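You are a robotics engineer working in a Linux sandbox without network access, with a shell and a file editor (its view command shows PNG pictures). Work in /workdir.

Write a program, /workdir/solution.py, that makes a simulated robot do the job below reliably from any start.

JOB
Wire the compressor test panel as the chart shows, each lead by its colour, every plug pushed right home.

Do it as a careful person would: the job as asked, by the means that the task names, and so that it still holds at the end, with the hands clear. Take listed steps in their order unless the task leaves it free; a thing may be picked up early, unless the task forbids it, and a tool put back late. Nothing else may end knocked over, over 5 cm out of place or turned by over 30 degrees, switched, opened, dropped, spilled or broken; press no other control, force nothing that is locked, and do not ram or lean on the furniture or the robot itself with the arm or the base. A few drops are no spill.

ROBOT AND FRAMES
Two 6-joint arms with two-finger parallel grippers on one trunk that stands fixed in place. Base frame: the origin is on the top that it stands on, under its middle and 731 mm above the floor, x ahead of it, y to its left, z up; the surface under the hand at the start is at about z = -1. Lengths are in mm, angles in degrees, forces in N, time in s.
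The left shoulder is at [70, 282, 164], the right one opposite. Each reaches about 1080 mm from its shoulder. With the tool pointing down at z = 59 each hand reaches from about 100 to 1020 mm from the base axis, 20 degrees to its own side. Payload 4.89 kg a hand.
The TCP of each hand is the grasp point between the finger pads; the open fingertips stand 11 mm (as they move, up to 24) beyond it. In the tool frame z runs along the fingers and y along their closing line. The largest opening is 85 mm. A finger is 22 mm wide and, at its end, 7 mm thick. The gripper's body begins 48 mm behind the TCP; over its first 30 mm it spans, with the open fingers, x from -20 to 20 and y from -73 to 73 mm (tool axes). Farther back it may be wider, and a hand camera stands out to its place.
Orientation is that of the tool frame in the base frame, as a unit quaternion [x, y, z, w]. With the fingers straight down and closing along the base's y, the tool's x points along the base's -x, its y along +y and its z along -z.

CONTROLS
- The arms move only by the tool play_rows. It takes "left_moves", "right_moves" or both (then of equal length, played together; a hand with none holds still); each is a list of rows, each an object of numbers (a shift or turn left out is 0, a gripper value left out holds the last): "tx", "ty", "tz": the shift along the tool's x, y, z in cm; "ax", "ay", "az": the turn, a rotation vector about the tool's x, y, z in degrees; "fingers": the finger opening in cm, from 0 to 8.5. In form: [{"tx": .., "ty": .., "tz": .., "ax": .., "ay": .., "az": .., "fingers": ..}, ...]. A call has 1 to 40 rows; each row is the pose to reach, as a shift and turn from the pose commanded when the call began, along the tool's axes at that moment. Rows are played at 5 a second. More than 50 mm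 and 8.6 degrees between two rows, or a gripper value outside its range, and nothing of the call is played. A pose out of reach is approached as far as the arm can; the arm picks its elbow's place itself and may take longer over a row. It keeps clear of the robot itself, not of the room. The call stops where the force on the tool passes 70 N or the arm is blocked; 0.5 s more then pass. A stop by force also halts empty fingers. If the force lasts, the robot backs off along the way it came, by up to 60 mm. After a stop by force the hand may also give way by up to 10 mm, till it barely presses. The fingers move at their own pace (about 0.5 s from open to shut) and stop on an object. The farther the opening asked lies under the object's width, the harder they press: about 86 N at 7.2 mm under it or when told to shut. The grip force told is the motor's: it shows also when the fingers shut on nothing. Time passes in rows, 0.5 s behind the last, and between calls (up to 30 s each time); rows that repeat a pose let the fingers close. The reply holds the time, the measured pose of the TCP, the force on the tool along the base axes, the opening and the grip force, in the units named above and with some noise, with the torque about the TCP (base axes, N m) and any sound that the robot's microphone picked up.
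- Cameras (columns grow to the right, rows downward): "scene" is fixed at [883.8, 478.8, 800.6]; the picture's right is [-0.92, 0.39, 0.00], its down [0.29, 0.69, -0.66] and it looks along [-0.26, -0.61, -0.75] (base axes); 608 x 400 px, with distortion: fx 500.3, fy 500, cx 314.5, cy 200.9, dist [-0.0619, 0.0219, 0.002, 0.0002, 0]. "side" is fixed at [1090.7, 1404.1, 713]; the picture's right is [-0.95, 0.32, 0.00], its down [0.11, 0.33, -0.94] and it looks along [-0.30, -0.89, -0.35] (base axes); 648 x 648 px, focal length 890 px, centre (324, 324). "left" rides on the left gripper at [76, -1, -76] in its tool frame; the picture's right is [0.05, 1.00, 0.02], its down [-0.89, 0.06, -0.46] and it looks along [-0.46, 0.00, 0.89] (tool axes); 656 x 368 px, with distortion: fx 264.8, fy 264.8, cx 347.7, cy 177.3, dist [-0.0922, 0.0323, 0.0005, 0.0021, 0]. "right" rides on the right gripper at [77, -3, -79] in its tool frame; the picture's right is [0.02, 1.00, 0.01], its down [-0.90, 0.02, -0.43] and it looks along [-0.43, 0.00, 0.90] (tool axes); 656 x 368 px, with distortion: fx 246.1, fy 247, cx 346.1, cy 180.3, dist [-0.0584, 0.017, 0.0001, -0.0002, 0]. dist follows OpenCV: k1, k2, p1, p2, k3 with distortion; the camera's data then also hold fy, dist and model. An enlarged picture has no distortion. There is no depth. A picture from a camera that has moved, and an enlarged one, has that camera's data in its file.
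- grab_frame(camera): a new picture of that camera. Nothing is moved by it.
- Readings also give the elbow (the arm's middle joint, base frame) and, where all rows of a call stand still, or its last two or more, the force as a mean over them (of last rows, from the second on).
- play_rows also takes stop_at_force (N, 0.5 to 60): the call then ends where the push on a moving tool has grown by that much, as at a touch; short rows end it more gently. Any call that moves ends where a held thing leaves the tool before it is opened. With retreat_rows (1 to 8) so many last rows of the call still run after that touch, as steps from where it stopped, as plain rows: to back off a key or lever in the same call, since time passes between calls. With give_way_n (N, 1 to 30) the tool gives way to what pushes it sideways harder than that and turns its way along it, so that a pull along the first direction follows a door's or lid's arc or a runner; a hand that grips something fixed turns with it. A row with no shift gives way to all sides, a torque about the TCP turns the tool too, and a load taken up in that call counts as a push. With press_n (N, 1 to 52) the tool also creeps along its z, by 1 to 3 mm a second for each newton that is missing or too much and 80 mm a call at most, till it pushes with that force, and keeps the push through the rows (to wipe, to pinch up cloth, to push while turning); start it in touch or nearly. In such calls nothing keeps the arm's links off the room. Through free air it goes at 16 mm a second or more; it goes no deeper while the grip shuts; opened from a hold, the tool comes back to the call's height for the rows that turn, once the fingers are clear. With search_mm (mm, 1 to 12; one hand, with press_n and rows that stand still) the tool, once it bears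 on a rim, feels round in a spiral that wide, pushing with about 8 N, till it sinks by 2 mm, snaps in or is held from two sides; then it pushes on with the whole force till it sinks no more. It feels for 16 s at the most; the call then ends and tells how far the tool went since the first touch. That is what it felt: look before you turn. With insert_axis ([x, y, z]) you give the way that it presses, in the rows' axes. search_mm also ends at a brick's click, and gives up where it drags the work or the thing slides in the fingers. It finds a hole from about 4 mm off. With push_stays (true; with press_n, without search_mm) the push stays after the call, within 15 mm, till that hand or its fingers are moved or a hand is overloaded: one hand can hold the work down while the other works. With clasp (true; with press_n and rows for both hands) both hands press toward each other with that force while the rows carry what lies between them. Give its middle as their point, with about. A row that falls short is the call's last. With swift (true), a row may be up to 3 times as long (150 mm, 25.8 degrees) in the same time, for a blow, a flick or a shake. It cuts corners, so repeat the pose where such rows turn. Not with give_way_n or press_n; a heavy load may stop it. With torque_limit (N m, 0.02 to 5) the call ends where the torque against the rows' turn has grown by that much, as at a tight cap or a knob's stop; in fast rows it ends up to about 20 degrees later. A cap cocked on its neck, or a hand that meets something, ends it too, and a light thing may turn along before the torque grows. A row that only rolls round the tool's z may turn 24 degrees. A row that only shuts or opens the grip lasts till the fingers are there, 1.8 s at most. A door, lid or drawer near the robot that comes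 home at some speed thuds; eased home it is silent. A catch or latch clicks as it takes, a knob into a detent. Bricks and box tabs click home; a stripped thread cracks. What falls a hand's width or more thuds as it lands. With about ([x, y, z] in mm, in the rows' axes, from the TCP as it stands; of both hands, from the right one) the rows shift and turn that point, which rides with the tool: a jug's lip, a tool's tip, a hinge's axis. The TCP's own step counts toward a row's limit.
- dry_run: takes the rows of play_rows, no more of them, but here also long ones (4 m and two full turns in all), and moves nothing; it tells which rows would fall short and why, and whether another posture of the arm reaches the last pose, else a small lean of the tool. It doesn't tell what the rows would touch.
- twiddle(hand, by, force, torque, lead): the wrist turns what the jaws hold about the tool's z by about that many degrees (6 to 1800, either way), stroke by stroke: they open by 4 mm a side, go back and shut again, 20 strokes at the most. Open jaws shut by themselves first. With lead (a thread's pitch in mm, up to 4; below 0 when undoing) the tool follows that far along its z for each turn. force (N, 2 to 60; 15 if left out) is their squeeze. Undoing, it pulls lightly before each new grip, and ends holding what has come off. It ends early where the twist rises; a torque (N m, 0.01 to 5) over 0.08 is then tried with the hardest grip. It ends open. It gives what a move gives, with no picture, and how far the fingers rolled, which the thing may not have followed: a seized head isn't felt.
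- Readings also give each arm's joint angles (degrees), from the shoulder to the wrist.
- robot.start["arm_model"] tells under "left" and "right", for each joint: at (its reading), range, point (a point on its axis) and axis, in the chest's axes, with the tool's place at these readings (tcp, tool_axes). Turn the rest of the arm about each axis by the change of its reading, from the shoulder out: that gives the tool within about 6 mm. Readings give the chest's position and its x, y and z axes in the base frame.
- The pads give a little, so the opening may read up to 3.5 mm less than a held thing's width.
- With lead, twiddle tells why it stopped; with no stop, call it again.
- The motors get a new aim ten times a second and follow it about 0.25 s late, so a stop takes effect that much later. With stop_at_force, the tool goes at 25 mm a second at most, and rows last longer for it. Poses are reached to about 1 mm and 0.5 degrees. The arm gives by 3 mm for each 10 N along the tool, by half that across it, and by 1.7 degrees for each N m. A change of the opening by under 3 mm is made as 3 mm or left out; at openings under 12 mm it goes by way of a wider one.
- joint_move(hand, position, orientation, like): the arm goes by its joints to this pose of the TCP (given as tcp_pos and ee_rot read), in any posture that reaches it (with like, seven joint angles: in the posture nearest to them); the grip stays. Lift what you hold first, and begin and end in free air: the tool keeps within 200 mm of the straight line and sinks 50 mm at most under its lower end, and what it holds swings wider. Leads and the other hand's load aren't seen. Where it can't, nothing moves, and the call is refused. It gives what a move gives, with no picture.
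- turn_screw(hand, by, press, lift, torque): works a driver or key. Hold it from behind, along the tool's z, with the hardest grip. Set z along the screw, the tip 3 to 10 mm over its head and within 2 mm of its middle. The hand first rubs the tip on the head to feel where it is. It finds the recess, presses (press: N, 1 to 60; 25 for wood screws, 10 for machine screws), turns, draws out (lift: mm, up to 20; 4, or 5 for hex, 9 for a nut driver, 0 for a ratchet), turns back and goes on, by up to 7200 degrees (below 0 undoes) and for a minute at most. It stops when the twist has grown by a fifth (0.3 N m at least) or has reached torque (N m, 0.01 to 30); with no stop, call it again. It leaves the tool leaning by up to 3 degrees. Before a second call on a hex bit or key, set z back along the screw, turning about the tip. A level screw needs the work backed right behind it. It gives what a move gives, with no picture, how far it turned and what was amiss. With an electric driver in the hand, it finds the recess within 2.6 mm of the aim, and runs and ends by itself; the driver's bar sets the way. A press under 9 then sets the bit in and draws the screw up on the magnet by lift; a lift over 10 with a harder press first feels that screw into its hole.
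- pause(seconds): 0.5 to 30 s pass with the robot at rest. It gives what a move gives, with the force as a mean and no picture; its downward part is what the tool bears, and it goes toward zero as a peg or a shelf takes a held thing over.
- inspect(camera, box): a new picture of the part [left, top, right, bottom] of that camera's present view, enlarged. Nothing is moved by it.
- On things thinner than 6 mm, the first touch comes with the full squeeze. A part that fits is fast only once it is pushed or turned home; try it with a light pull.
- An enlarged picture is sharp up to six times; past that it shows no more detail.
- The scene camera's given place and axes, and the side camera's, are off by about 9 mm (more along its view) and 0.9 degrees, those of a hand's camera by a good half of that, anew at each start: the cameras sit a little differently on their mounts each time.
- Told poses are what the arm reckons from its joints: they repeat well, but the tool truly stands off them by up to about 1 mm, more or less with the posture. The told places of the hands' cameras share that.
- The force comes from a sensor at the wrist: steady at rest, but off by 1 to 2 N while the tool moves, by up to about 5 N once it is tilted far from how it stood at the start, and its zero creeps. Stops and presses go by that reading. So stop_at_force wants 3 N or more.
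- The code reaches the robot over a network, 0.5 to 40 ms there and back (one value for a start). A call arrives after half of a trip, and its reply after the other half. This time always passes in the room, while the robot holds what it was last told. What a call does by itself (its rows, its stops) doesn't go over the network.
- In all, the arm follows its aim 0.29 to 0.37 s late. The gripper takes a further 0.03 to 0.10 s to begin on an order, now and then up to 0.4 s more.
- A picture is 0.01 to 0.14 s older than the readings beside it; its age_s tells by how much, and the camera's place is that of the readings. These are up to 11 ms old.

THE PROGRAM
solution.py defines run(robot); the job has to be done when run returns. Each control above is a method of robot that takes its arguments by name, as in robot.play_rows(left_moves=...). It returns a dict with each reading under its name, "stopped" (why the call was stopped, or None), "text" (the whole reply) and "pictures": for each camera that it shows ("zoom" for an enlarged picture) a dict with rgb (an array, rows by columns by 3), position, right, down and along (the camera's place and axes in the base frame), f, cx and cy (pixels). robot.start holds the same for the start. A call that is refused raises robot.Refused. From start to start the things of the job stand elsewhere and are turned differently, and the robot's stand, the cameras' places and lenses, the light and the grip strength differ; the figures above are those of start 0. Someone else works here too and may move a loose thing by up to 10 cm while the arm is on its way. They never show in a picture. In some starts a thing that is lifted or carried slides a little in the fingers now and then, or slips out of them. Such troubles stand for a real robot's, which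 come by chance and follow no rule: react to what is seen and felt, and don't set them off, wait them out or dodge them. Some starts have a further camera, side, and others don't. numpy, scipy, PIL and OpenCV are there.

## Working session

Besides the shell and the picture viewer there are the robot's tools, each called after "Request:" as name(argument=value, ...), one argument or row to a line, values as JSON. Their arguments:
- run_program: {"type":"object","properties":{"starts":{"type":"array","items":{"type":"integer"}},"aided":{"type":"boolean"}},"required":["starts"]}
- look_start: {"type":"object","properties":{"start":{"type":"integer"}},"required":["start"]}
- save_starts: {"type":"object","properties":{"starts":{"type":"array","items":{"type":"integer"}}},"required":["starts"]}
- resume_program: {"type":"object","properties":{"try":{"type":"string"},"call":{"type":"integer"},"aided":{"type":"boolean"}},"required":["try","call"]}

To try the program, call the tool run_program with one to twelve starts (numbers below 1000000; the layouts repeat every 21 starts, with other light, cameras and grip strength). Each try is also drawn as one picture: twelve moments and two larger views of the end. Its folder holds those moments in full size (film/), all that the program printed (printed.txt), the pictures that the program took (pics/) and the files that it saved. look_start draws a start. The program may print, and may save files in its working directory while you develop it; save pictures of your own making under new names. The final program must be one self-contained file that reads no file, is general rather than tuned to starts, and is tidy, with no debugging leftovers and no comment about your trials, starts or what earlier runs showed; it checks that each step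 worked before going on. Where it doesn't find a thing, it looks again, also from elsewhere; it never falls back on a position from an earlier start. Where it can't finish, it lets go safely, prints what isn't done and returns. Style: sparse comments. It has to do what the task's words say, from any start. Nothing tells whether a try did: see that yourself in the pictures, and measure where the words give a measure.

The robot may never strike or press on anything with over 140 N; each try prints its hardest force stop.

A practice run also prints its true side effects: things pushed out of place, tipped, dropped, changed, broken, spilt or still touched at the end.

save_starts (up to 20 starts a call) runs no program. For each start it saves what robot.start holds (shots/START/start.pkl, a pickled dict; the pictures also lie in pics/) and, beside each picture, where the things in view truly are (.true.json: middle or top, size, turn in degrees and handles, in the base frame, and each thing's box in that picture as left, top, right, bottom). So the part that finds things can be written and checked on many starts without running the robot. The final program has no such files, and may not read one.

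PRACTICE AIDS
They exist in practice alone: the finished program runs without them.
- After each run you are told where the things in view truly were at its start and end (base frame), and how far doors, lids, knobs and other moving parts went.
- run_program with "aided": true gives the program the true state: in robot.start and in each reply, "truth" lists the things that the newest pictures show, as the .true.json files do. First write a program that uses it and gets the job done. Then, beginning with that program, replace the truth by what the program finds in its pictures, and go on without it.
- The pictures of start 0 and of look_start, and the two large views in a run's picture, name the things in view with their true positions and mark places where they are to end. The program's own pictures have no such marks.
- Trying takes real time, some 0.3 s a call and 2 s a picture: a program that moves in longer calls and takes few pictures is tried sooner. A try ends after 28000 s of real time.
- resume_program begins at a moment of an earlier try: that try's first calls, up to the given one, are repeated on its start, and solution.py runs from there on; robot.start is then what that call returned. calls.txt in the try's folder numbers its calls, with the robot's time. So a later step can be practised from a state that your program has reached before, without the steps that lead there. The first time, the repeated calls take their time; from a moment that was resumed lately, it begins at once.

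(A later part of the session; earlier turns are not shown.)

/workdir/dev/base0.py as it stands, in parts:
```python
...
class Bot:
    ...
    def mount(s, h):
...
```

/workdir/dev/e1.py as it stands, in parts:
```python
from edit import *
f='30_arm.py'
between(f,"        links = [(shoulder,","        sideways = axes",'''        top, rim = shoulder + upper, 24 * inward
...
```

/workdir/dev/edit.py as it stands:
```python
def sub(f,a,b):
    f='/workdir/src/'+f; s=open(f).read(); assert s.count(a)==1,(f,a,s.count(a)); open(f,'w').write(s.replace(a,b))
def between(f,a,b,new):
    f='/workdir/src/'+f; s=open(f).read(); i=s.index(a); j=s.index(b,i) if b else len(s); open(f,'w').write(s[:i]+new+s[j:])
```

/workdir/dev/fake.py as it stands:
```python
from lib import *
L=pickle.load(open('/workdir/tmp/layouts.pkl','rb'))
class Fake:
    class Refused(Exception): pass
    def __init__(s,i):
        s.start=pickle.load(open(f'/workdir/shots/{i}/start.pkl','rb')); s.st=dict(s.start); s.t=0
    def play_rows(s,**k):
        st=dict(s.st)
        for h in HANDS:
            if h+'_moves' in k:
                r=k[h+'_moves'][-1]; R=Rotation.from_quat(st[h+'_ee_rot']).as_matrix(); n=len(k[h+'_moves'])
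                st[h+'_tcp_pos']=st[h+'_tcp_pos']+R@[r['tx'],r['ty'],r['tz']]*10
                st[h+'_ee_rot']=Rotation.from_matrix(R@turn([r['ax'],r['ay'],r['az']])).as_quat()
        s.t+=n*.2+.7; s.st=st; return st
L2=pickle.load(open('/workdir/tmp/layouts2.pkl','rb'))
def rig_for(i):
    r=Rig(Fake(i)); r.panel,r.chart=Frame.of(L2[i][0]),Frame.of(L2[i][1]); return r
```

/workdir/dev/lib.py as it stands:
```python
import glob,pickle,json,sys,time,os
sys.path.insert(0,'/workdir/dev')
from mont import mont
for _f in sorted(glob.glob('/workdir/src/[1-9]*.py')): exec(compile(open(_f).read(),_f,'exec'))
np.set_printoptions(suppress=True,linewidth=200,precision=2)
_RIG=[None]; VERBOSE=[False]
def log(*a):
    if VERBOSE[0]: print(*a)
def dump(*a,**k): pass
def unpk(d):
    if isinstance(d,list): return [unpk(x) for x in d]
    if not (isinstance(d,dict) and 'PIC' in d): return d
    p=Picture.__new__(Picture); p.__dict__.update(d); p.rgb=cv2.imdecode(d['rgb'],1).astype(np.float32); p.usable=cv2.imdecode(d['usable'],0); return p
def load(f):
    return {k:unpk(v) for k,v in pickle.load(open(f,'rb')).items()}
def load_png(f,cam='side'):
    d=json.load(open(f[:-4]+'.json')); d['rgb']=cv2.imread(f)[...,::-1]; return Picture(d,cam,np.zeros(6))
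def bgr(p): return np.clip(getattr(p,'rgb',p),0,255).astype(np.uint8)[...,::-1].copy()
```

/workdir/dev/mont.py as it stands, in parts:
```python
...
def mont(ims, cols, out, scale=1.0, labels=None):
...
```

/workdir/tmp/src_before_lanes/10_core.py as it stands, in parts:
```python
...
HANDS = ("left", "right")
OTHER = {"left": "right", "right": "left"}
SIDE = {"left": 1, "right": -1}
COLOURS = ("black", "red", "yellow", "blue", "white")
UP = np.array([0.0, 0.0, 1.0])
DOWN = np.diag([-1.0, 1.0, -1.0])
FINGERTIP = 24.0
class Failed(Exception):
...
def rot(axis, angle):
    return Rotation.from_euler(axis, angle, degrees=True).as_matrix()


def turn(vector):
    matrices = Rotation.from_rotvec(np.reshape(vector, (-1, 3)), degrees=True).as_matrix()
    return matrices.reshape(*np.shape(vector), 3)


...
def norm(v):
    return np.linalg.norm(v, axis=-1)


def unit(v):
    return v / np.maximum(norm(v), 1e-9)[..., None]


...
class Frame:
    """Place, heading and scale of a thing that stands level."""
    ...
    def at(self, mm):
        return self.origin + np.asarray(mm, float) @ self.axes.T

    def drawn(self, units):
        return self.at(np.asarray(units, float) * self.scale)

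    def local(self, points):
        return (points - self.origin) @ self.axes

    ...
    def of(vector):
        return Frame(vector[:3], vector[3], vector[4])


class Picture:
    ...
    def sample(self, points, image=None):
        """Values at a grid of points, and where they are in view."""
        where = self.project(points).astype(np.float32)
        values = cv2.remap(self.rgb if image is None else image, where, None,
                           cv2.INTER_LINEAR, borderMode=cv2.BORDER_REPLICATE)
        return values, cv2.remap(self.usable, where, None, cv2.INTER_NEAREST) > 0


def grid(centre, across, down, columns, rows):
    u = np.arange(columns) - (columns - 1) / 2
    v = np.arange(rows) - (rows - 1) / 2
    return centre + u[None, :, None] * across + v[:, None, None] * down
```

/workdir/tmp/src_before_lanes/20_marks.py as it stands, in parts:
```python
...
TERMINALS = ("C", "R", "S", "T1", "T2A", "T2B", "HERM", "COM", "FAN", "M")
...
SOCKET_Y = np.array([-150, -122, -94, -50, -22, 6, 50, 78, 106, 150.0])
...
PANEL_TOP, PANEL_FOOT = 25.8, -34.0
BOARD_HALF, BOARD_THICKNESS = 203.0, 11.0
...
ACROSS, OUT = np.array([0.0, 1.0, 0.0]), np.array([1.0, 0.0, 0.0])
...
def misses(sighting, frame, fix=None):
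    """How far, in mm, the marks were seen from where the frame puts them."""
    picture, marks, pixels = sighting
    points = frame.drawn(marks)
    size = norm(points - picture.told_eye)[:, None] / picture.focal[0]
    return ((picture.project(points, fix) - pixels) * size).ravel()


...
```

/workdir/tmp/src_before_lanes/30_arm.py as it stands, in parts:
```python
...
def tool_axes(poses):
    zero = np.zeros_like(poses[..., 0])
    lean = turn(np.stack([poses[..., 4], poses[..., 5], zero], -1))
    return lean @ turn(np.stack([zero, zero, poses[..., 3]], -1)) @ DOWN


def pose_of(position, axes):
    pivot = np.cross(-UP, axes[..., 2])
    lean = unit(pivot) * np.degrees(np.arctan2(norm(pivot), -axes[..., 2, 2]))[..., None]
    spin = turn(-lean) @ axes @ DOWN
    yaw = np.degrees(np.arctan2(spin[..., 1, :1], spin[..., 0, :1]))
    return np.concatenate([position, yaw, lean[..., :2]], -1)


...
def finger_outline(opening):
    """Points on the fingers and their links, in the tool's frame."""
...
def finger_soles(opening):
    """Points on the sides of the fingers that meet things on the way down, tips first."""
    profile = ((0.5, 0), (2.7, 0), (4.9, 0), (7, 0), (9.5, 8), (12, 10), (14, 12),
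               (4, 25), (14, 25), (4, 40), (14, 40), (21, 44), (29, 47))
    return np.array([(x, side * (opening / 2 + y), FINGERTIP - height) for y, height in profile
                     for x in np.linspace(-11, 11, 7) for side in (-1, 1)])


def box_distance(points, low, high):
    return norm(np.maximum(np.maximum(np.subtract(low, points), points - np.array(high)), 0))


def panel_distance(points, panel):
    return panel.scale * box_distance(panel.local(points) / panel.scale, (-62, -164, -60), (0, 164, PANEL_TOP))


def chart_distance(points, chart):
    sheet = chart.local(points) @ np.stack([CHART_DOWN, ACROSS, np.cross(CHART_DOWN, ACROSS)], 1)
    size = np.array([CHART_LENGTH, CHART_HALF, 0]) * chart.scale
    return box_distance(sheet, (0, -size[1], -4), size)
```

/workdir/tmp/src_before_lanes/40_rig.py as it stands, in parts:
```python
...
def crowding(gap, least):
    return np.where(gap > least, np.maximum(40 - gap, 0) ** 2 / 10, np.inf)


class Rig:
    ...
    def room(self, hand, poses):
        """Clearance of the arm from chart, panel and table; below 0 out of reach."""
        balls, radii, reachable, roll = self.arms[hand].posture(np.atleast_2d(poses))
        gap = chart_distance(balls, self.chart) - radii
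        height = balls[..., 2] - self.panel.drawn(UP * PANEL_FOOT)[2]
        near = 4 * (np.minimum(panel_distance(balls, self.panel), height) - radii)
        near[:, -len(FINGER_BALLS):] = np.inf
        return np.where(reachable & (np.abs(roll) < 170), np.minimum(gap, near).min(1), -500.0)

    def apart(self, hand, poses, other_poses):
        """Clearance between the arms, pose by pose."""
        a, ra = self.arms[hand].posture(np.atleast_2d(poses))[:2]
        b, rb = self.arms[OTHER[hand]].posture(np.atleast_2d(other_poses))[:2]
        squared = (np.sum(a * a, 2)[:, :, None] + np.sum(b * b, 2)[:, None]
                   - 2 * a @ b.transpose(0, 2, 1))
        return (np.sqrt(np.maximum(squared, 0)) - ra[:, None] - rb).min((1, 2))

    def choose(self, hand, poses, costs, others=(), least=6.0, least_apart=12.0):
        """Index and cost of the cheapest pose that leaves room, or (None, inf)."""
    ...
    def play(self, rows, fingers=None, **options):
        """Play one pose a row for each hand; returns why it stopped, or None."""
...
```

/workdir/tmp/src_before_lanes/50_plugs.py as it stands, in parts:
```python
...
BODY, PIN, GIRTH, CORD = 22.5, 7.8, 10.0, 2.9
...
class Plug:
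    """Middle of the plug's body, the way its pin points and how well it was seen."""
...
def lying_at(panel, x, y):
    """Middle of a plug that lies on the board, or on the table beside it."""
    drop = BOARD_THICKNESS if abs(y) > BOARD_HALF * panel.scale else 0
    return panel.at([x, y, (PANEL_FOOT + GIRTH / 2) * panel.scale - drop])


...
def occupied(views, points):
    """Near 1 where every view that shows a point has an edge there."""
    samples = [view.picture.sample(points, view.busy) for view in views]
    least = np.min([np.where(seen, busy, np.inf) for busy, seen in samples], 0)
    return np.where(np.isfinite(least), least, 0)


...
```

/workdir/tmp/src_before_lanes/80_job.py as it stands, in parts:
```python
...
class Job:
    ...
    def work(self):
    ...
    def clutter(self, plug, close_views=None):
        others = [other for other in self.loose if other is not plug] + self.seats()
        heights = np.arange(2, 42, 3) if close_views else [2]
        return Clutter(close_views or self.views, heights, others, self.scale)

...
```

```bash
cd /workdir && cat > src/70_work.py <<'EOF'


# ------------------------------------------------------ poses for the work

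PITCHES = (0, 8, -6, 16, -12, 24, -20, 32)
ROUGH_PITCHES = (-30, -40, 42)
DEPTH = 5.0
TRANSIT = 400.0
TOUCHDOWN = np.array([(30, 0, TRANSIT), (30, 0, 330), (130, 0, 270), (130, 0, 160)])


def in_hand(scale, pitch):
    """Where a plug sits in the tool's frame when the hand is pitched toward its cable."""
    sin, cos = np.sin(np.radians(pitch)), np.cos(np.radians(pitch))
    way = np.array([cos, 0, sin])
    tip = (DEPTH - 11 * abs(sin)) / cos
    nose = 11 * cos + tip * sin + 4.5 if pitch >= 0 else (11 - PANEL_TOP * scale * sin) / cos + 3.5
    ahead = nose - BODY * scale / 2 if pitch in PITCHES else 8 * np.sign(-pitch)
    return Plug(None, UP * (FINGERTIP - tip) + way * ahead, way)


def raised(pose, height):
    return pose + [0, 0, height, 0, 0, 0]


def shifted(pose, along_tool):
    return pose + np.r_[tool_axes(pose) @ along_tool, 0, 0, 0]


def slope(way):
    return np.degrees(np.arcsin(way[2]))


def laid(panel, x, y, yaw=0):
    return Plug(None, lying_at(panel, x, y), panel.axes @ rot("z", yaw) @ -OUT)


def seat(panel, socket):
    return Plug(None, panel.drawn([BODY / 2, SOCKET_Y[socket], 0]), -panel.axes @ OUT, 0.6)


def grasp_pose(plug, held, twist=0.0, roll=0.0, aside=0.0):
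    """Tool poses that have the plug where held says, but for a twist, a roll and a shift aside."""
    heading = np.degrees(np.arctan2(-plug.way[1], -plug.way[0]))
    twist, roll, aside = (values[..., None] for values in np.broadcast_arrays(twist, roll, aside))
    axes = turn((heading + twist) * UP) @ turn(roll * OUT) @ DOWN @ rot("y", slope(plug.way) + slope(held.way))
    return pose_of(plug.centre - np.einsum("...ij,...j", axes, held.centre - ACROSS * aside), axes)


def socket_pose(panel, socket, held, gap, roll):
    """Tool pose with the held plug in line with the socket, its body gap short of the face."""
    axes = panel.axes @ rot("x", roll) @ DOWN @ rot("y", slope(held.way))
    centre = panel.at([gap + BODY * panel.scale / 2, SOCKET_Y[socket] * panel.scale, 0])
    return pose_of(centre - axes @ held.centre, axes)


def ready_pose(panel, socket, held, roll):
    return shifted(socket_pose(panel, socket, held, 20, roll), -34 * UP)


def holding_poses(panel, holds):
    """Shut fingers on top of the panel; a hold is (y, roll, pitch, yaw)."""
    y, roll, pitch, yaw = np.array(holds, float).T
    axes = panel.axes @ turn(np.c_[roll, pitch, 0 * y]) @ turn(np.outer(yaw, UP)) @ DOWN
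    corner = np.abs(axes[:, 2]) @ [11, 7, 0]
    spots = panel.drawn(np.outer(y, ACROSS) + [-20, 0, PANEL_TOP])
    return pose_of(spots + np.outer(corner, UP) - FINGERTIP * axes[:, :, 2], axes)


def fingers_at(pose, opening):
    return pose[:3] + finger_outline(opening) @ tool_axes(pose).T


def plan_push(rig, hand, socket, held, neighbours=()):
    """Cost, the pushing hand's roll and the other hand's pose on the panel for a socket."""
    panel, best = rig.panel, (np.inf, None, None)
    holds = np.array(list(itertools.product(SOCKET_Y, range(-30, 31, 10), range(-40, 21, 10), range(-120, 121, 30))))
    holds = holds[(np.abs(holds[:, 0] - SOCKET_Y[socket]) < 180) & (norm(holds[:, 1:3]) < 43)]
    poses = holding_poses(panel, holds)
    costs = (0.8 * np.abs(holds[:, 0] - SOCKET_Y[socket]) + 0.04 * norm(holds[:, 1:3]) ** 2
             + np.abs(holds[:, 3]) / 9)
    for roll in -SIDE[hand] * np.array([10, 0, 20, 30, 40, -10]):
        push = [socket_pose(panel, socket, held, gap, roll) for gap in (-2, 18)]
        push.append(ready_pose(panel, socket, held, roll))
        fingers = panel.local(fingers_at(push[0], GIRTH * panel.scale + 4))[:, 1:] / panel.scale
        squeeze = sum(max(7 - norm(fingers - [SOCKET_Y[k], 0]).min(), 0) for k in neighbours)
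        own = 0.06 * roll ** 2 + 12 * squeeze ** 2 + crowding(rig.room(hand, push).min(), 4)
        if own < best[0]:
            index, cost = rig.choose(OTHER[hand], poses, costs, push, 4, 4, best[0] - own)
            if index is not None:
                best = (own + cost, roll, poses[index])
    return best


class Clutter:
    """What lies in the way of fingers that come down: known plugs, and edges in the views."""

    def __init__(self, views, heights, plugs, scale):
        self.views, self.heights = views, np.array(heights)
        along, radii = np.array([(17, 2), (14, 2), (8, 5.3), (4, 5), (0, 5), (-4, 5), (-8, 5.3),
                                 (-14, 3), (-18, 2), (-22, 1.5), (-26, 1.5)]).T * scale
        self.balls = np.reshape([plug.at(along) for plug in plugs], (-1, 3))
        self.radii = np.tile(radii, len(plugs))

    def cost(self, pose, opening):
        soles = finger_soles(opening)
        points = pose[:3] + soles @ tool_axes(pose).T
        near = norm(self.balls - pose[:3]) < 80
        offsets = points[:, None] - self.balls[near]
        offsets[..., 2] = np.maximum(offsets[..., 2], 0)
        sunk = np.max(self.radii[near] + 2 - norm(offsets), initial=0)
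        columns = points[soles[:, 2] > 10, None] + self.heights[:, None] * UP
        return 14 * sunk ** 2 + 3 * occupied(self.views, columns).max(1).sum()


def plan_grasp(rig, hand, thing, girth, pitch, clutter, failed, bound):
    """Cost, pose and opening of the freest grasp with this pitch, or None if it costs over bound."""
    turns = np.array(list(itertools.product(range(-40, 41, 10), (0, -8, 8))))
    gaps = np.array(list(itertools.product((4, 2.6, 1.5), repeat=2)))
    options, best = [], None
    for back in (0, 6):
        held = in_hand(rig.panel.scale, pitch)
        held.centre = held.at(back)
        poses = grasp_pose(thing, held, turns[:, :1], turns[:, 1:], (gaps[:, 1] - gaps[:, 0]) / 2)
        room = np.minimum(rig.room(hand, poses[:, 0]), rig.room(hand, raised(poses[:, 0], 45)))
        costs = 5 * back + np.abs(turns) @ [1.2, 9] + 0.03 * turns[:, 0] ** 2 + crowding(room, 3)
        costs = costs[:, None] + np.sum(40 / gaps ** 2, 1)
        for pose in failed:
            costs += 250 * np.maximum(1 - norm((poses - pose) * [1, 1, 1, 0.3, 0.3, 0.3]) / 25, 0)
        openings = girth * rig.panel.scale + 22 * np.tan(np.radians(np.abs(turns[:, :1]))) + gaps.sum(1)
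        options += zip(costs.ravel(), poses.reshape(-1, 6), openings.ravel())
    for cost, pose, opening in sorted(options, key=lambda option: option[0])[:150]:
        if cost >= bound:
            break
        cost += 2 * crowding(8 * panel_distance(fingers_at(pose, opening), rig.panel).min(), 8)
        if cost < bound and (cost := cost + clutter.cost(pose, opening)) < bound:
            best, bound = (cost, pose, opening), cost - 5
    return best


def hover_poses(rig, hand, plug, grasp):
    """Two poses to look at the plug from: a little aside, and nearly straight above it."""
    options = np.array(list(itertools.product((-55, -25), (0, 55, -55), (-105, -140), *[range(-36, 37, 12)] * 2)))
    poses = np.c_[0 * options[:, :3], np.full(len(options), grasp[3]), options[:, 3:]]
    poses[:, :3] = plug.centre + np.einsum("nij,nj->ni", tool_axes(poses), options[:, :3])
    eyes = poses[:, :3] + tool_axes(poses) @ rig.mount[hand][0]
    costs = (options[:, :3] @ [1, 0, -1] + 0.1 * norm(options[:, 3:]) ** 2
             + np.maximum(40 - rig.panel.local(eyes)[:, 0], 0))
    above, _ = rig.choose(hand, poses, costs + 2 * np.abs(options[:, 1]), least=3)
    if above is None:
        raise Failed(f"no place to look at a {plug.colour} plug from")
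    baseline = 200 * norm(np.cross(unit(eyes - plug.centre), unit(eyes[above] - plug.centre)))
    aside, _ = rig.choose(hand, poses, costs + 3 * np.abs(baseline - 55), least=3)
    return poses[aside], poses[above]


def carrying_poses(rig, hand, points):
    """Poses that dangle a lead over points (x, y, height), leaning as the reach needs, and their costs."""
    leans = np.array(list(itertools.product(range(-45, 46, 15), (0, -15, -30))))
    axes = rig.panel.axes @ turn(leans[:, 1:] * ACROSS) @ turn(leans[:, :1] * OUT) @ DOWN
    offsets = pose_of((DEPTH - FINGERTIP) * axes[:, :, 2] + 0.7 * leans[:, 1:] * UP, axes)
    poses = np.concatenate([offsets + np.r_[lying_at(rig.panel, x, y) + UP * z, 0, 0, 0] for x, y, z in points])
    room = np.minimum(rig.room(hand, poses), rig.room(hand, raised(poses, 20)))
    costs = crowding(room, 6).reshape(len(points), -1) + leans ** 2 @ [0.02, 0.08]
    return poses.reshape(*costs.shape, 6)[range(len(points)), costs.argmin(1)], costs.min(1)


def waiting_pose(rig, hand, goal, others):
    """A pose near goal that is clear of all the other hand's poses."""
    side, level = SIDE[hand], rig.panel.origin[2]
    poses = np.array([(x, side * y, level + z, *goal[3:] * [1, share, share]) for x, y, z, share in
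                      itertools.product(range(200, 561, 60), range(-120, 601, 45), (145, 225, 325), (0, 1))])
    over_work = np.abs(rig.panel.local(poses[:, :3])[:, 1]) < 400
    poses = np.r_[[goal], poses[over_work | (poses[:, 2] > level + 300)]]
    index, _ = rig.choose(hand, poses, 0.3 * norm(poses - goal), others, 4, 15)
    if index is None:
        raise Failed(f"no place to wait for the {hand} hand")
    return poses[index]
EOF
cat > src/75_plan.py <<'EOF'


# ------------------------------------------------------- order of the work
# A lead is lifted clear by one plug, and its other plug is landed in a free lane: a strip
# in front of the panel, named by its y. Leads that a wired loop would cover are parked first.

Move = namedtuple("Move", "cost colour hand socket landing place")
LANES = np.arange(-340.0, 461.0, 10.0)
NEVER = 5000.0


def nearness(ys, span, margin):
    """1 within the span, falling to 0 at the margin outside it."""
    return np.clip(1 - np.maximum(min(span) - ys, ys - max(span)) / margin, 0, 1)


class Planner:
    def __init__(self, rig, wiring):
        panel, held = rig.panel, in_hand(rig.panel.scale, 0)
        self.panel, self.ys = panel, SOCKET_Y * panel.scale
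        self.sockets = {colour: [k for k, wire in enumerate(wiring) if wire == colour] for colour in COLOURS}
        spots = np.array([lying_at(panel, 95, y) for y in LANES])
        bases = np.min([norm((spots - arm.base)[:, :2]) for arm in rig.arms.values()], 0)
        self.ground = (120 * nearness(np.abs(LANES), BOARD_HALF * panel.scale + np.array([-8, 12]), 22)
                       + 15 * np.maximum(200 - bases, 0))
        self.push, self.lay, self.take, self.land = {}, {}, {}, {}
        for hand in HANDS:
            rooms = np.array([rig.room(hand, [grasp_pose(laid(panel, x, y + dy, yaw), held) for y in LANES])
                              for x, dy, yaw in ((80, 0, 0), *itertools.product((70, 115), (-25, 25), (-40, 40)))])
            self.lay[hand] = np.minimum(crowding(rooms[0], 6), NEVER)
            self.take[hand] = 500 * np.mean(rooms < 3, 0)
            self.push[hand] = np.minimum([plan_push(rig, hand, k, held)[0] for k in range(len(wiring))], NEVER)
            self.land[hand] = np.minimum([carrying_poses(rig, hand, TOUCHDOWN + y * ACROSS)[1].max()
                                          for y in LANES], NEVER)

    def span(self, colour):
        return self.ys[self.sockets[colour]]

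    def blocked(self, colour, loops, leads):
        return (self.ground + sum(800 * nearness(LANES, self.span(other), 85) ** 2 for other in loops)
                + sum(300 * nearness(LANES, ys, 60) ** 2 for other, ys in leads.items() if other != colour))

    def beside(self, first, second):
        """How ill each lane suits a plug that is bound for second while its mate is in first."""
        away = (LANES - self.ys[first]) * np.sign(second - first)
        return (400 * nearness(away, (-20, 20), 55) + 60 * (away < 0) + 0.2 * np.abs(away)
                + 0.1 * np.maximum(np.abs(away) - 230, 0) ** 2
                + np.min([self.take[hand] + self.lay[hand] / 10 + self.push[hand][second] for hand in HANDS], 0))

    def wirings(self, colour, blocked):
        moves = []
        for first, second in itertools.permutations(self.sockets[colour]):
            suits = blocked + self.beside(first, second)
            for hand in HANDS:
                costs = suits + self.land[hand] + self.push[hand][first]
                moves.append(Move(costs.min(), colour, hand, first, *[LANES[costs.argmin()]] * 2))
        return moves

    def parkings(self, colour, blocked):
        later = np.min([self.lay[hand] + self.take[hand] / 4 + self.push[hand][self.sockets[colour]].min()
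                        for hand in HANDS], 0)
        moves = []
        for hand, step in itertools.product(HANDS, (-50, 50)):
            costs = (300 + self.lay[hand] + later - later.min() + blocked - 0.1 * np.abs(LANES)
                     + np.interp(LANES + step, LANES, self.land[hand] + blocked, NEVER, NEVER))
            moves.append(Move(costs.min(), colour, hand, None, LANES[costs.argmin()] + step, LANES[costs.argmin()]))
        return moves

    def finishings(self, colour, socket, loops, leads):
        """Ways to go on with a lead that has one plug in."""
        first, = set(self.sockets[colour]) - {socket}
        suits, moves = self.blocked(colour, loops, leads) + self.beside(first, socket), []
        for hand in HANDS:
            costs = suits + self.lay[hand]
            moves += [Move(self.push[hand][socket], colour, hand, socket, None, LANES[costs.argmin()]),
                      Move(300 + costs.min(), colour, hand, None, None, LANES[costs.argmin()])]
        return moves

    def rehearse(self, order, loops, leads):
        """The choice of moves at each step when the leads are wired in this order, with the step's cost."""
        def cheapest(moves):
            takes = {hand: np.interp(leads[moves[0].colour], LANES, self.take[hand]).min() for hand in HANDS}
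            return min((move._replace(cost=move.cost + takes[move.hand]) for move in moves), key=lambda m: m.cost)

        leads = dict(leads)
        for index, colour in enumerate(order):
            for later in range(len(order) - 1, index, -1):
                other = order[later]
                if nearness(leads[other], self.span(colour), 30).any():
                    moves = self.parkings(other, self.blocked(other, (*loops, *order[:later]), leads))
                    move = cheapest(moves)
                    leads[other] = np.array([move.place, move.landing])
                    yield move.cost, moves
            blocked = self.blocked(colour, (*loops, *order[:index]), leads)
            moves = self.wirings(colour, blocked)
            least = min(move.cost for move in moves)
            moves += [move._replace(cost=move.cost + least) for move in self.parkings(colour, blocked)]
            yield cheapest(moves).cost, moves
            del leads[colour]

    def openings(self, loops, leads, misses):
        """The ways to begin the best order of work."""
        best = (np.inf, [])
        for order in itertools.permutations(leads):
            total, first = 0, None
            for cost, moves in self.rehearse(order, loops, leads):
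                total += cost if first else cost + 150 * misses[moves[0].colour] ** 2
                first = first or moves
                if total >= best[0]:
                    break
            else:
                best = (total, first)
                self.last = (total, order)  #D
        return best[1]
EOF
python - <<'EOF'
import sys; sys.path.insert(0,'dev')
from edit import *
between('40_rig.py','    def choose(self','    def play(self','''    def choose(self, hand, poses, costs, others=(), least=6.0, least_apart=12.0, bound=np.inf):
        """Index and cost of the cheapest pose that leaves room; the index is None if none is under bound."""
        poses, best = np.array(poses), (None, bound)
        for batch in np.array_split(np.argsort(costs), len(poses) // 150 + 1):
            if costs[batch[0]] >= best[1]:
                break
            totals = costs[batch] + crowding(self.room(hand, poses[batch]), least)
            for other in others:
                batch, totals = batch[totals < best[1]], totals[totals < best[1]]
                if len(batch):
                    totals += crowding(self.apart(hand, poses[batch], other), least_apart)
            if np.any(totals < best[1]):
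                best = (batch[totals.argmin()], totals.min())
        return best

''')
EOF
cat > dev/t_lanes.py <<'EOF'
from fake import *
W=['black','red','yellow','black','red','blue','yellow','blue','white','white']
for k in [int(a) for a in sys.argv[1].split(',')]:
    r=rig_for(k); t=time.time(); p=Planner(r,W); t1=time.time()-t; s=r.panel.scale/1.18
    leads={c:np.array([y-25,y+25])*s for c,y in dict(red=-185,blue=-105,white=0,black=93,yellow=177).items()}
    loops=[]; out=[]; t=time.time()
    while leads and len(out)<12:
        ms=p.openings(loops,leads,Counter())
        if not out: t2=time.time()-t; tot=p.last[0]
        m=min(ms,key=lambda m:m.cost+np.interp(leads[m.colour],LANES,p.take[m.hand]).min())
        if m.socket is None: leads[m.colour]=np.array([m.place,m.landing]); out.append('%s/%s>%d,%d(%d)'%(m.colour[:3],m.hand[0],m.place,m.landing,m.cost))
        else: del leads[m.colour]; loops.append(m.colour); out.append('%s/%s:%s@%d(%d)'%(m.colour[:3],m.hand[0],TERMINALS[m.socket],m.landing,m.cost))
    print(k,'%.1f %.1f %d'%(t1,t2,tot),*out,flush=True)
EOF
cd dev && (timeout 550 python t_lanes.py 0,1,2,3,4,5,6,7,8,9 > ../tmp/tab0.txt 2>&1 & timeout 550 python t_lanes.py 10,11,12,13,14,15,16,17,18,19 > ../tmp/tab1.txt 2>&1; wait); cat ../tmp/tab0.txt ../tmp/tab1.txt
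```

```text
0 7.3 0.1 1485 whi/l>460,410(254) blu/l>350,300(265) red/r:R@-60(175) bla/r:C@60(219) yel/r:S@60(193) blu/l:T2B@140(195) whi/l:FAN@200(182)
1 7.1 0.1 1455 whi/l>460,410(254) blu/l>350,300(265) red/r:R@-80(169) bla/r:T1@-300(218) yel/r:S@60(189) blu/r:T2B@150(182) whi/l:FAN@210(175)
2 6.4 0.1 1510 whi/l>460,410(254) blu/l>350,300(265) red/l:T2A@-100(181) bla/r:C@60(220) yel/r:S@60(199) blu/l:T2B@140(201) whi/l:FAN@200(189)
3 7.3 0.1 1461 whi/l>460,410(254) blu/l>350,300(265) red/r:T2A@-110(171) bla/r:T1@-290(212) yel/r:S@60(191) blu/l:T2B@150(189) whi/l:FAN@210(176)
4 6.1 0.1 1667 whi/l>460,410(254) blu/l>350,300(265) red/l:T2A@-110(247) bla/r:C@60(299) yel/l:S@60(223) blu/l:T2B@150(194) whi/l:FAN@210(182)
5 7.1 0.1 1599 bla/r>370,320(263) whi/l>-280,-330(299) blu/l:COM@20(171) yel/l:HERM@-80(194) red/r:T2A@-200(221) whi/l:FAN@210(179) bla/r:T1@-220(270)
6 5.3 0.1 1597 whi/r>350,300(278) blu/l>-290,-340(309) red/l:R@-80(186) bla/l:T1@-230(241) yel/l:S@60(208) blu/l:T2B@150(188) whi/r:FAN@220(183)
7 8.1 0.1 1502 whi/l>460,410(254) blu/l>350,300(265) red/r:T2A@-100(181) bla/r:C@60(220) yel/r:S@60(199) blu/r:T2B@140(192) whi/l:FAN@200(189)
8 6.3 0.1 1586 bla/r>320,270(268) yel/l>-330,-280(271) whi/l:M@90(194) blu/r:COM@10(189) yel/l:HERM@-80(201) red/r:T2A@-190(216) bla/r:T1@-260(244)
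9 8.0 0.1 1632 whi/l>460,410(254) blu/l>350,300(265) red/l:T2A@-110(242) bla/l:C@50(289) yel/l:S@60(215) blu/r:T2B@150(188) whi/l:FAN@210(177)
10 7.7 0.1 1515 whi/l>460,410(254) blu/l>350,300(265) red/r:T2A@-100(183) bla/r:C@60(221) yel/r:S@60(201) blu/r:T2B@140(195) whi/l:FAN@200(195)
11 7.4 0.1 1552 whi/l>460,410(254) blu/l>350,300(265) red/r:R@-60(191) bla/r:C@60(225) yel/r:S@60(207) blu/r:T2B@140(201) whi/l:FAN@260(208)
12 5.8 0.1 2666 whi/l>460,410(254) blu/l>350,300(265) red/l:R@-60(445) bla/l:C@60(522) yel/l:S@60(356) blu/l:T2B@140(237) whi/l:FAN@200(197)
13 6.2 0.1 2379 whi/l>460,410(254) blu/l>350,300(265) red/l:T2A@-100(366) bla/l:C@60(584) yel/l:S@60(319) blu/l:T2B@140(251) whi/l:FAN@270(227)
14 6.0 0.1 1660 bla/r>-340,-290(273) yel/l>280,330(432) whi/l:M@100(184) blu/r:COM@10(174) yel/l:HERM@-80(185) red/r:T2A@-200(192) bla/r:T1@-280(217)
15 5.2 0.1 2781 whi/l>460,410(254) blu/l>350,300(265) red/l:R@-70(398) bla/l:C@50(586) yel/l:S@60(367) blu/l:T2B@150(235) whi/l:FAN@210(204)
16 6.3 0.1 1492 whi/l>460,410(254) blu/l>350,300(265) red/r:R@-60(179) bla/r:C@60(219) yel/r:S@60(196) blu/r:T2B@140(190) whi/l:FAN@200(187)
17 8.1 0.1 1580 whi/l>460,410(263) blu/r>320,270(268) red/r:T2A@-100(196) bla/r:T1@-260(227) yel/r:S@60(214) blu/r:T2B@140(208) whi/l:FAN@190(202)
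18 5.8 0.1 1968 bla/l>-340,-290(275) yel/r>260,210(663) whi/l:M@100(191) blu/l:COM@10(175) yel/r:HERM@-80(203) red/l:T2A@-200(212) bla/l:T1@-280(246)
19 8.4 0.1 1515 whi/l>460,410(254) blu/l>350,300(265) red/r:T2A@-100(183) bla/r:C@60(221) yel/r:S@60(201) blu/r:T2B@140(195) whi/l:FAN@200(195)
```

```bash
cd /workdir && python - <<'EOF'
import sys; sys.path.insert(0,'dev')
from edit import *
between('75_plan.py','        spots = np.array([lying_at','    def span(','''        self.ground = (120 * nearness(np.abs(LANES), BOARD_HALF * panel.scale + np.array([-8, 12]), 22)
                       + 30 * (1 - nearness(LANES, (-300, 400), 50)))
        self.push, self.lay, self.take, self.land = {}, {}, {}, {}
        for hand in HANDS:
            grasps = np.array([[grasp_pose(laid(panel, x, y + dy, yaw), held) for y in LANES]
                               for x, dy, yaw in ((80, 0, 0), *itertools.product((70, 115), (-25, 25), (-40, 40)))])
            rooms = np.array([np.minimum(rig.room(hand, poses), elbow_room(rig, hand, poses)) for poses in grasps])
            poses, costs = carrying_poses(rig, hand, np.concatenate([TOUCHDOWN + y * ACROSS for y in LANES]))
            costs += crowding(elbow_room(rig, hand, poses), 6)
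            self.land[hand] = np.minimum(costs.reshape(len(LANES), -1).max(1), NEVER)
            self.lay[hand] = np.minimum(crowding(rooms[0], 6), NEVER)
            self.take[hand] = 500 * np.mean(rooms < 3, 0)
            self.push[hand] = np.minimum([plan_push(rig, hand, k, held)[0] for k in range(len(wiring))], NEVER)

''')
sub('75_plan.py','np.arange(-340.0, 461.0, 10.0)','np.arange(-340.0, 451.0, 10.0)')
open('src/70_work.py','a').write('''

def elbow_room(rig, hand, poses):
    """Clearance of each pose from the other arm, once that is out of the way."""
    other = OTHER[hand]
    waits = np.array([(x, SIDE[other] * y, rig.panel.origin[2] + 325, 0, 0, 0)
                      for x in (260, 500) for y in (150, 375, 600)])
    return np.max([rig.apart(hand, poses, wait) for wait in waits[np.argsort(-rig.room(other, waits))[:4]]], 0) - 15
''')
EOF
cd dev && (timeout 550 python t_lanes.py 0,1,4,5,6,8 > ../tmp/tab0.txt 2>&1 & timeout 550 python t_lanes.py 12,13,14,15,17,18 > ../tmp/tab1.txt 2>&1; wait); cat ../tmp/tab0.txt ../tmp/tab1.txt; ls ../shots/18 ../shots/18/pics
```

```text
0 7.1 0.1 1511 whi/l>400,350(260) blu/r>-280,-330(293) red/r:R@-60(175) bla/r:C@60(219) yel/r:S@60(193) blu/r:T2B@140(187) whi/l:FAN@200(182)
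1 6.4 0.1 1507 whi/l>400,350(260) blu/r>-290,-340(306) red/r:R@-80(169) bla/r:T1@-230(223) yel/r:S@60(189) blu/r:T2B@150(182) whi/l:FAN@210(175)
4 6.5 0.1 1781 whi/l>400,350(260) blu/l>320,270(373) red/l:T2A@-110(247) bla/r:C@60(299) yel/l:S@60(223) blu/l:T2B@150(194) whi/l:FAN@210(182)
5 5.9 0.1 1625 bla/l>290,340(271) whi/l>-280,-330(317) blu/l:COM@20(171) yel/l:HERM@-80(194) red/r:T2A@-200(221) whi/l:FAN@210(179) bla/r:T1@-220(270)
6 5.6 0.1 1731 whi/l>-290,-340(333) blu/r>340,290(402) red/l:R@-80(186) bla/l:T1@-230(241) yel/l:S@60(208) blu/r:T2B@150(181) whi/l:FAN@220(176)
8 6.4 0.1 1657 bla/l>-310,-260(279) yel/l>250,300(328) whi/l:M@90(194) blu/r:COM@10(189) yel/r:HERM@-80(206) red/r:T2A@-190(216) bla/l:T1@-260(242)
12 6.8 0.1 2739 whi/l>400,350(260) blu/l>310,260(331) red/l:R@-60(445) bla/l:C@60(522) yel/l:S@60(356) blu/l:T2B@140(237) whi/l:FAN@200(197)
13 6.5 0.1 2430 whi/l>400,350(260) blu/l>310,260(309) red/l:T2A@-100(366) bla/l:C@60(584) yel/l:S@60(319) blu/l:T2B@140(251) whi/l:FAN@270(227)
14 7.1 0.1 1679 bla/r>-330,-280(292) yel/l>280,330(432) whi/l:M@100(184) blu/r:COM@10(174) yel/l:HERM@-80(185) red/r:T2A@-200(192) bla/r:T1@-280(217)
15 5.7 0.1 2969 whi/l>400,350(260) blu/l>310,260(447) red/l:R@-70(398) bla/l:C@50(586) yel/l:S@60(367) blu/l:T2B@150(235) whi/l:FAN@210(204)
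17 7.3 0.1 1606 whi/r>320,270(268) blu/r>-260,-310(286) red/r:T2A@-100(196) bla/r:C@60(228) yel/r:S@60(214) blu/r:T2B@140(208) whi/l:FAN@190(202)
18 6.7 0.1 2075 bla/l>-330,-280(294) yel/r>270,220(751) whi/l:M@100(191) blu/l:COM@10(175) yel/r:HERM@-80(203) red/l:T2A@-200(212) bla/l:T1@-280(246)
../shots/18:
pics
start.pkl

../shots/18/pics:
000_left.json
000_left.png
000_left.true.json
000_right.json
000_right.png
000_right.true.json
000_scene.json
000_scene.png
000_scene.true.json
000_side.json
000_side.png
000_side.true.json
```

```bash
cd /workdir/dev && cat > t_edge.py <<'EOF'
from fake import *
ims=[]
for k in (15,18,8,14):
    r=rig_for(k); P=r.panel
    cam='side' if 'side' in r.first else 'scene'
    for cam in ('scene',cam):
        g=grid(P.at([30,0,-34*P.scale-11]),P.axes@ACROSS*2,P.axes@OUT*2,700,300)
        im,seen=r.first[cam].sample(g); im=bgr(im*seen[...,None]*1.3)
        for y in (-340,450): cv2.line(im,(350+y//2,0),(350+y//2,300),(0,255,255),1)
        cv2.line(im,(0,135+40),(700,135+40),(0,255,255),1)
        ims.append(im)
mont(ims,2,'/workdir/tmp/m.png',1)
EOF
python t_edge.py
```

```text
(no output)
```

View /workdir/tmp/m.png

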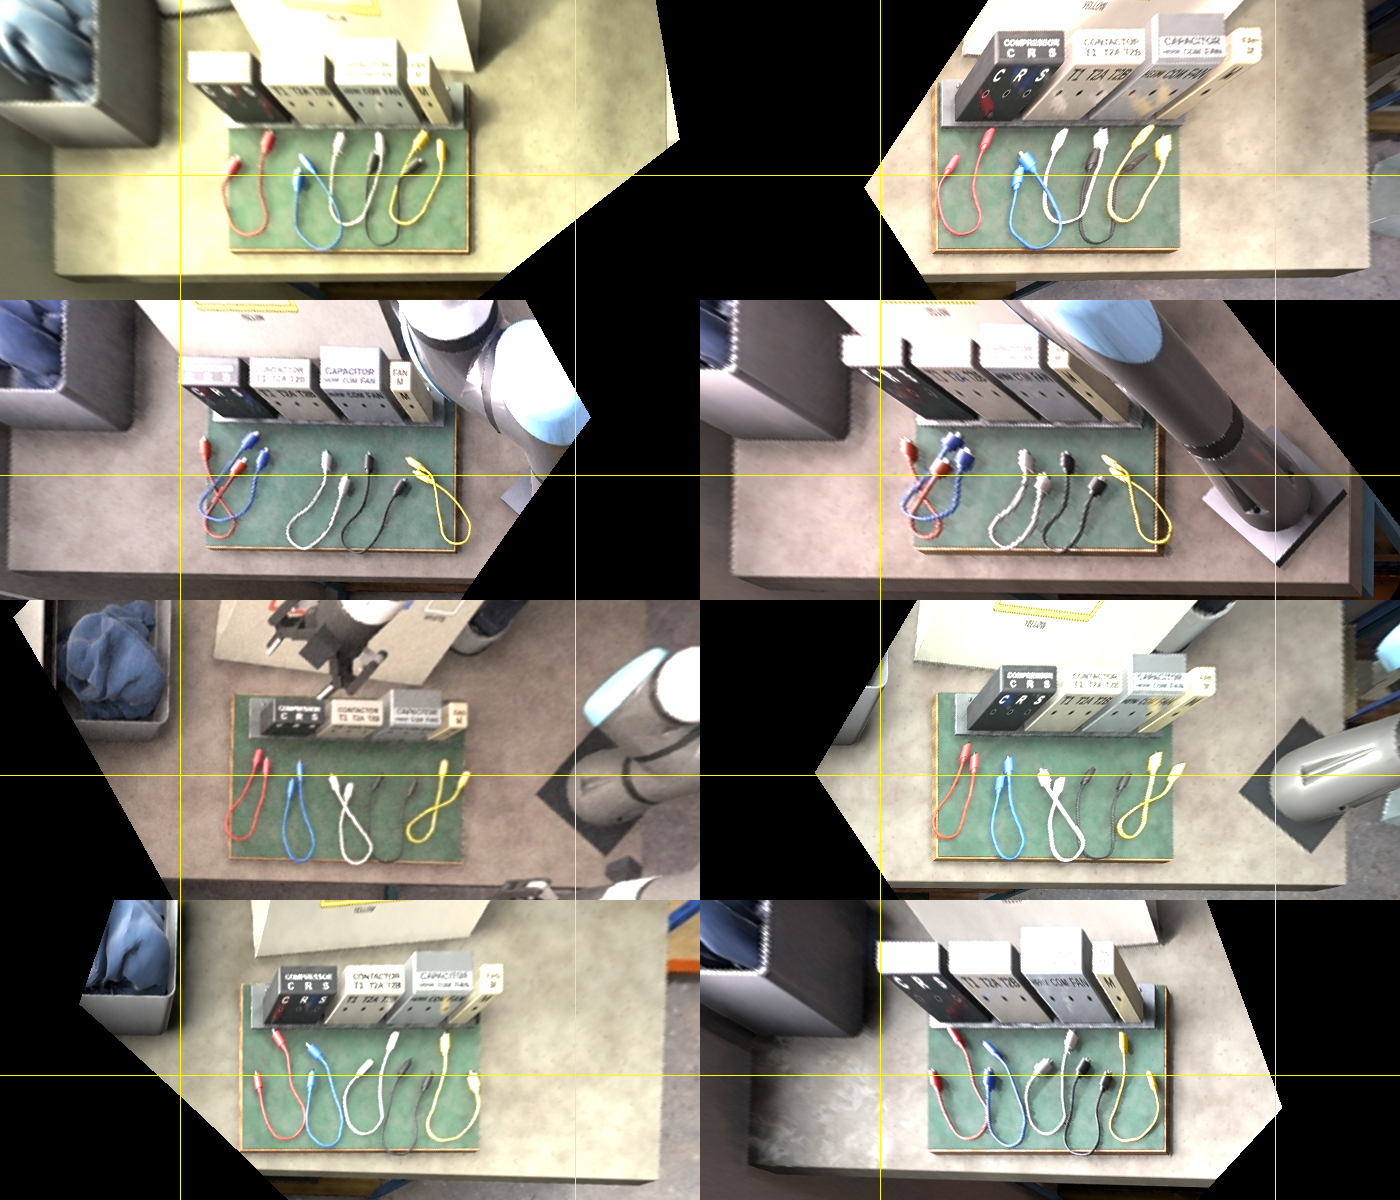

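```bash
cd /workdir/dev && python - <<'EOF'
from fake import *
for k in range(20):
    P=Frame.of(L2[k][0]); seen={}
    for f in glob.glob(f'../shots/{k}/pics/*.true.json'):
        t=json.load(open(f)); t=t['things'] if isinstance(t,dict) else t
        for q in t:
            if not any(w in q['name'] for w in ('plug','lead')): seen[q['name']]=q
    if k==0: print(seen)
    print(k,[(n,P.local(np.array(q.get('centre',q.get('top')))).astype(int).tolist(),q.get('size')) for n,q in seen.items() if 'board' not in n])
EOF
```

```text
{'wiring job board': {'name': 'wiring job board', 'centre': [554.0, -7.0, 5.0], 'size': [470.0, 330.0, 12.0], 'yaw': 93.0, 'tilt': 0, 'foot_top_z': [-1.0, 11.0], 'box': [-15, -30, 293, 148]}}
0 []
1 [('compressor test panel', [-40, 0, -5], [463.0, 90.0, 75.0])]
2 [('compressor test panel', [-36, 0, -4], [414.0, 81.0, 67.0])]
3 [('blue shirt', [-132, -466, -6], None)]
4 [('compressor test panel', [-38, 0, -6], [433.0, 85.0, 70.0])]
5 [('blue shirt', [-129, -467, -6], None)]
6 [('blue shirt', [-121, -481, -7], None)]
7 []
8 [('blue shirt', [-116, -481, -2], None)]
9 [('compressor test panel', [-41, 0, -5], [456.0, 89.0, 74.0])]
10 [('blue shirt', [-141, -474, -3], None)]
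11 [('compressor test panel', [-36, 0, -5], [404.0, 79.0, 66.0])]
12 [('wiring chart', [-236, 58, 81], [420.0, 193.0, 265.0])]
13 [('compressor test panel', [-36, 0, -5], [407.0, 80.0, 66.0])]
14 [('blue shirt', [-116, -479, -6], None)]
15 [('compressor test panel', [-41, 0, -5], [460.0, 90.0, 75.0])]
16 [('compressor test panel', [-38, 0, -5], [420.0, 82.0, 68.0])]
17 [('blue shirt', [-113, -481, 0], None)]
18 []
19 [('compressor test panel', [-37, 0, -5], [411.0, 80.0, 67.0])]
```

```bash
cd /workdir && python - <<'EOF'
import sys; sys.path.insert(0,'dev')
from edit import *
between('75_plan.py','        self.ground = (','        self.push, self.lay','''        spots = np.array([lying_at(panel, 95, y) for y in LANES])
        bases = np.min([norm((spots - arm.base)[:, :2]) for arm in rig.arms.values()], 0)
        self.ground = (120 * nearness(np.abs(LANES), BOARD_HALF * panel.scale + np.array([-8, 12]), 22)
                       + 12 * np.maximum(195 - bases, 0))
''')
sub('75_plan.py','np.arange(-340.0, 451.0, 10.0)','np.arange(-380.0, 461.0, 10.0)')
sub('30_arm.py','def chart_distance(','''def bin_distance(points, panel):
    """Distance from the ground to the right of the panel, where a bin stands."""
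    return box_distance(panel.local(points), (-300, -620, -60), (25, -350, 70))


def chart_distance(''')
sub('40_rig.py',"near = 4 * (np.minimum(panel_distance(balls, self.panel), height) - radii)","near = 4 * (np.min([panel_distance(balls, self.panel), bin_distance(balls, self.panel), height], 0) - radii)")
EOF
cd dev && (timeout 550 python t_lanes.py 0,1,4,5,6,8 > ../tmp/tab0.txt 2>&1 & timeout 550 python t_lanes.py 12,13,14,15,17,18 > ../tmp/tab1.txt 2>&1; wait); cat ../tmp/tab0.txt ../tmp/tab1.txt
```

```text
0 7.3 0.1 1485 whi/l>460,410(254) blu/l>350,300(265) red/r:R@-60(175) bla/r:C@60(219) yel/r:S@60(193) blu/l:T2B@140(195) whi/l:FAN@200(182)
1 6.7 0.1 1460 whi/l>460,410(254) blu/l>350,300(265) red/r:R@-80(169) bla/r:T1@-230(223) yel/r:S@60(189) blu/r:T2B@150(182) whi/l:FAN@210(175)
4 7.0 0.1 1667 whi/l>460,410(254) blu/l>350,300(265) red/l:T2A@-110(247) bla/r:C@60(299) yel/l:S@60(223) blu/l:T2B@150(194) whi/l:FAN@210(182)
5 6.7 0.1 1677 bla/l>290,340(271) whi/l>-280,-330(312) blu/l:COM@20(171) yel/l:HERM@-80(194) red/r:T2A@-200(221) whi/l:FAN@210(179) bla/r:T1@-220(270)
6 6.2 0.1 1823 whi/l>-310,-360(314) blu/r>340,290(402) red/l:R@-80(186) bla/l:T1@-230(241) yel/l:S@60(208) blu/r:T2B@150(181) whi/l:FAN@220(176)
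8 7.0 0.1 1741 whi/l>-310,-260(301) blu/l>250,300(327) red/r:T2A@-100(197) bla/r:C@60(237) yel/r:S@60(206) blu/r:T2B@140(200) whi/l:FAN@190(214)
12 7.5 0.1 2666 whi/l>460,410(254) blu/l>350,300(265) red/l:R@-60(445) bla/l:C@60(522) yel/l:S@60(356) blu/l:T2B@140(237) whi/l:FAN@200(197)
13 7.2 0.1 2649 whi/l>460,410(254) blu/l>350,300(265) red/l:T2A@-100(387) bla/l:C@60(647) yel/l:S@60(351) blu/l:T2B@140(315) whi/l:FAN@270(317)
14 7.0 0.1 1767 bla/r>-290,-340(292) yel/l>280,330(432) whi/l:M@100(184) blu/r:COM@10(174) yel/l:HERM@-80(185) red/r:T2A@-200(192) bla/r:T1@-210(250)
15 5.7 0.1 2781 whi/l>460,410(254) blu/l>350,300(265) red/l:R@-70(398) bla/l:C@50(586) yel/l:S@60(367) blu/l:T2B@150(235) whi/l:FAN@210(204)
17 7.1 0.1 1581 whi/l>460,410(263) blu/r>320,270(268) red/r:T2A@-100(196) bla/r:C@60(228) yel/r:S@60(214) blu/r:T2B@140(208) whi/l:FAN@190(202)
18 6.0 0.1 2096 bla/l>-290,-340(294) yel/l>-220,-270(700) whi/l:M@100(191) blu/l:COM@10(175) yel/l:HERM@-80(195) red/l:T2A@-200(212) bla/l:T1@-210(270)
```

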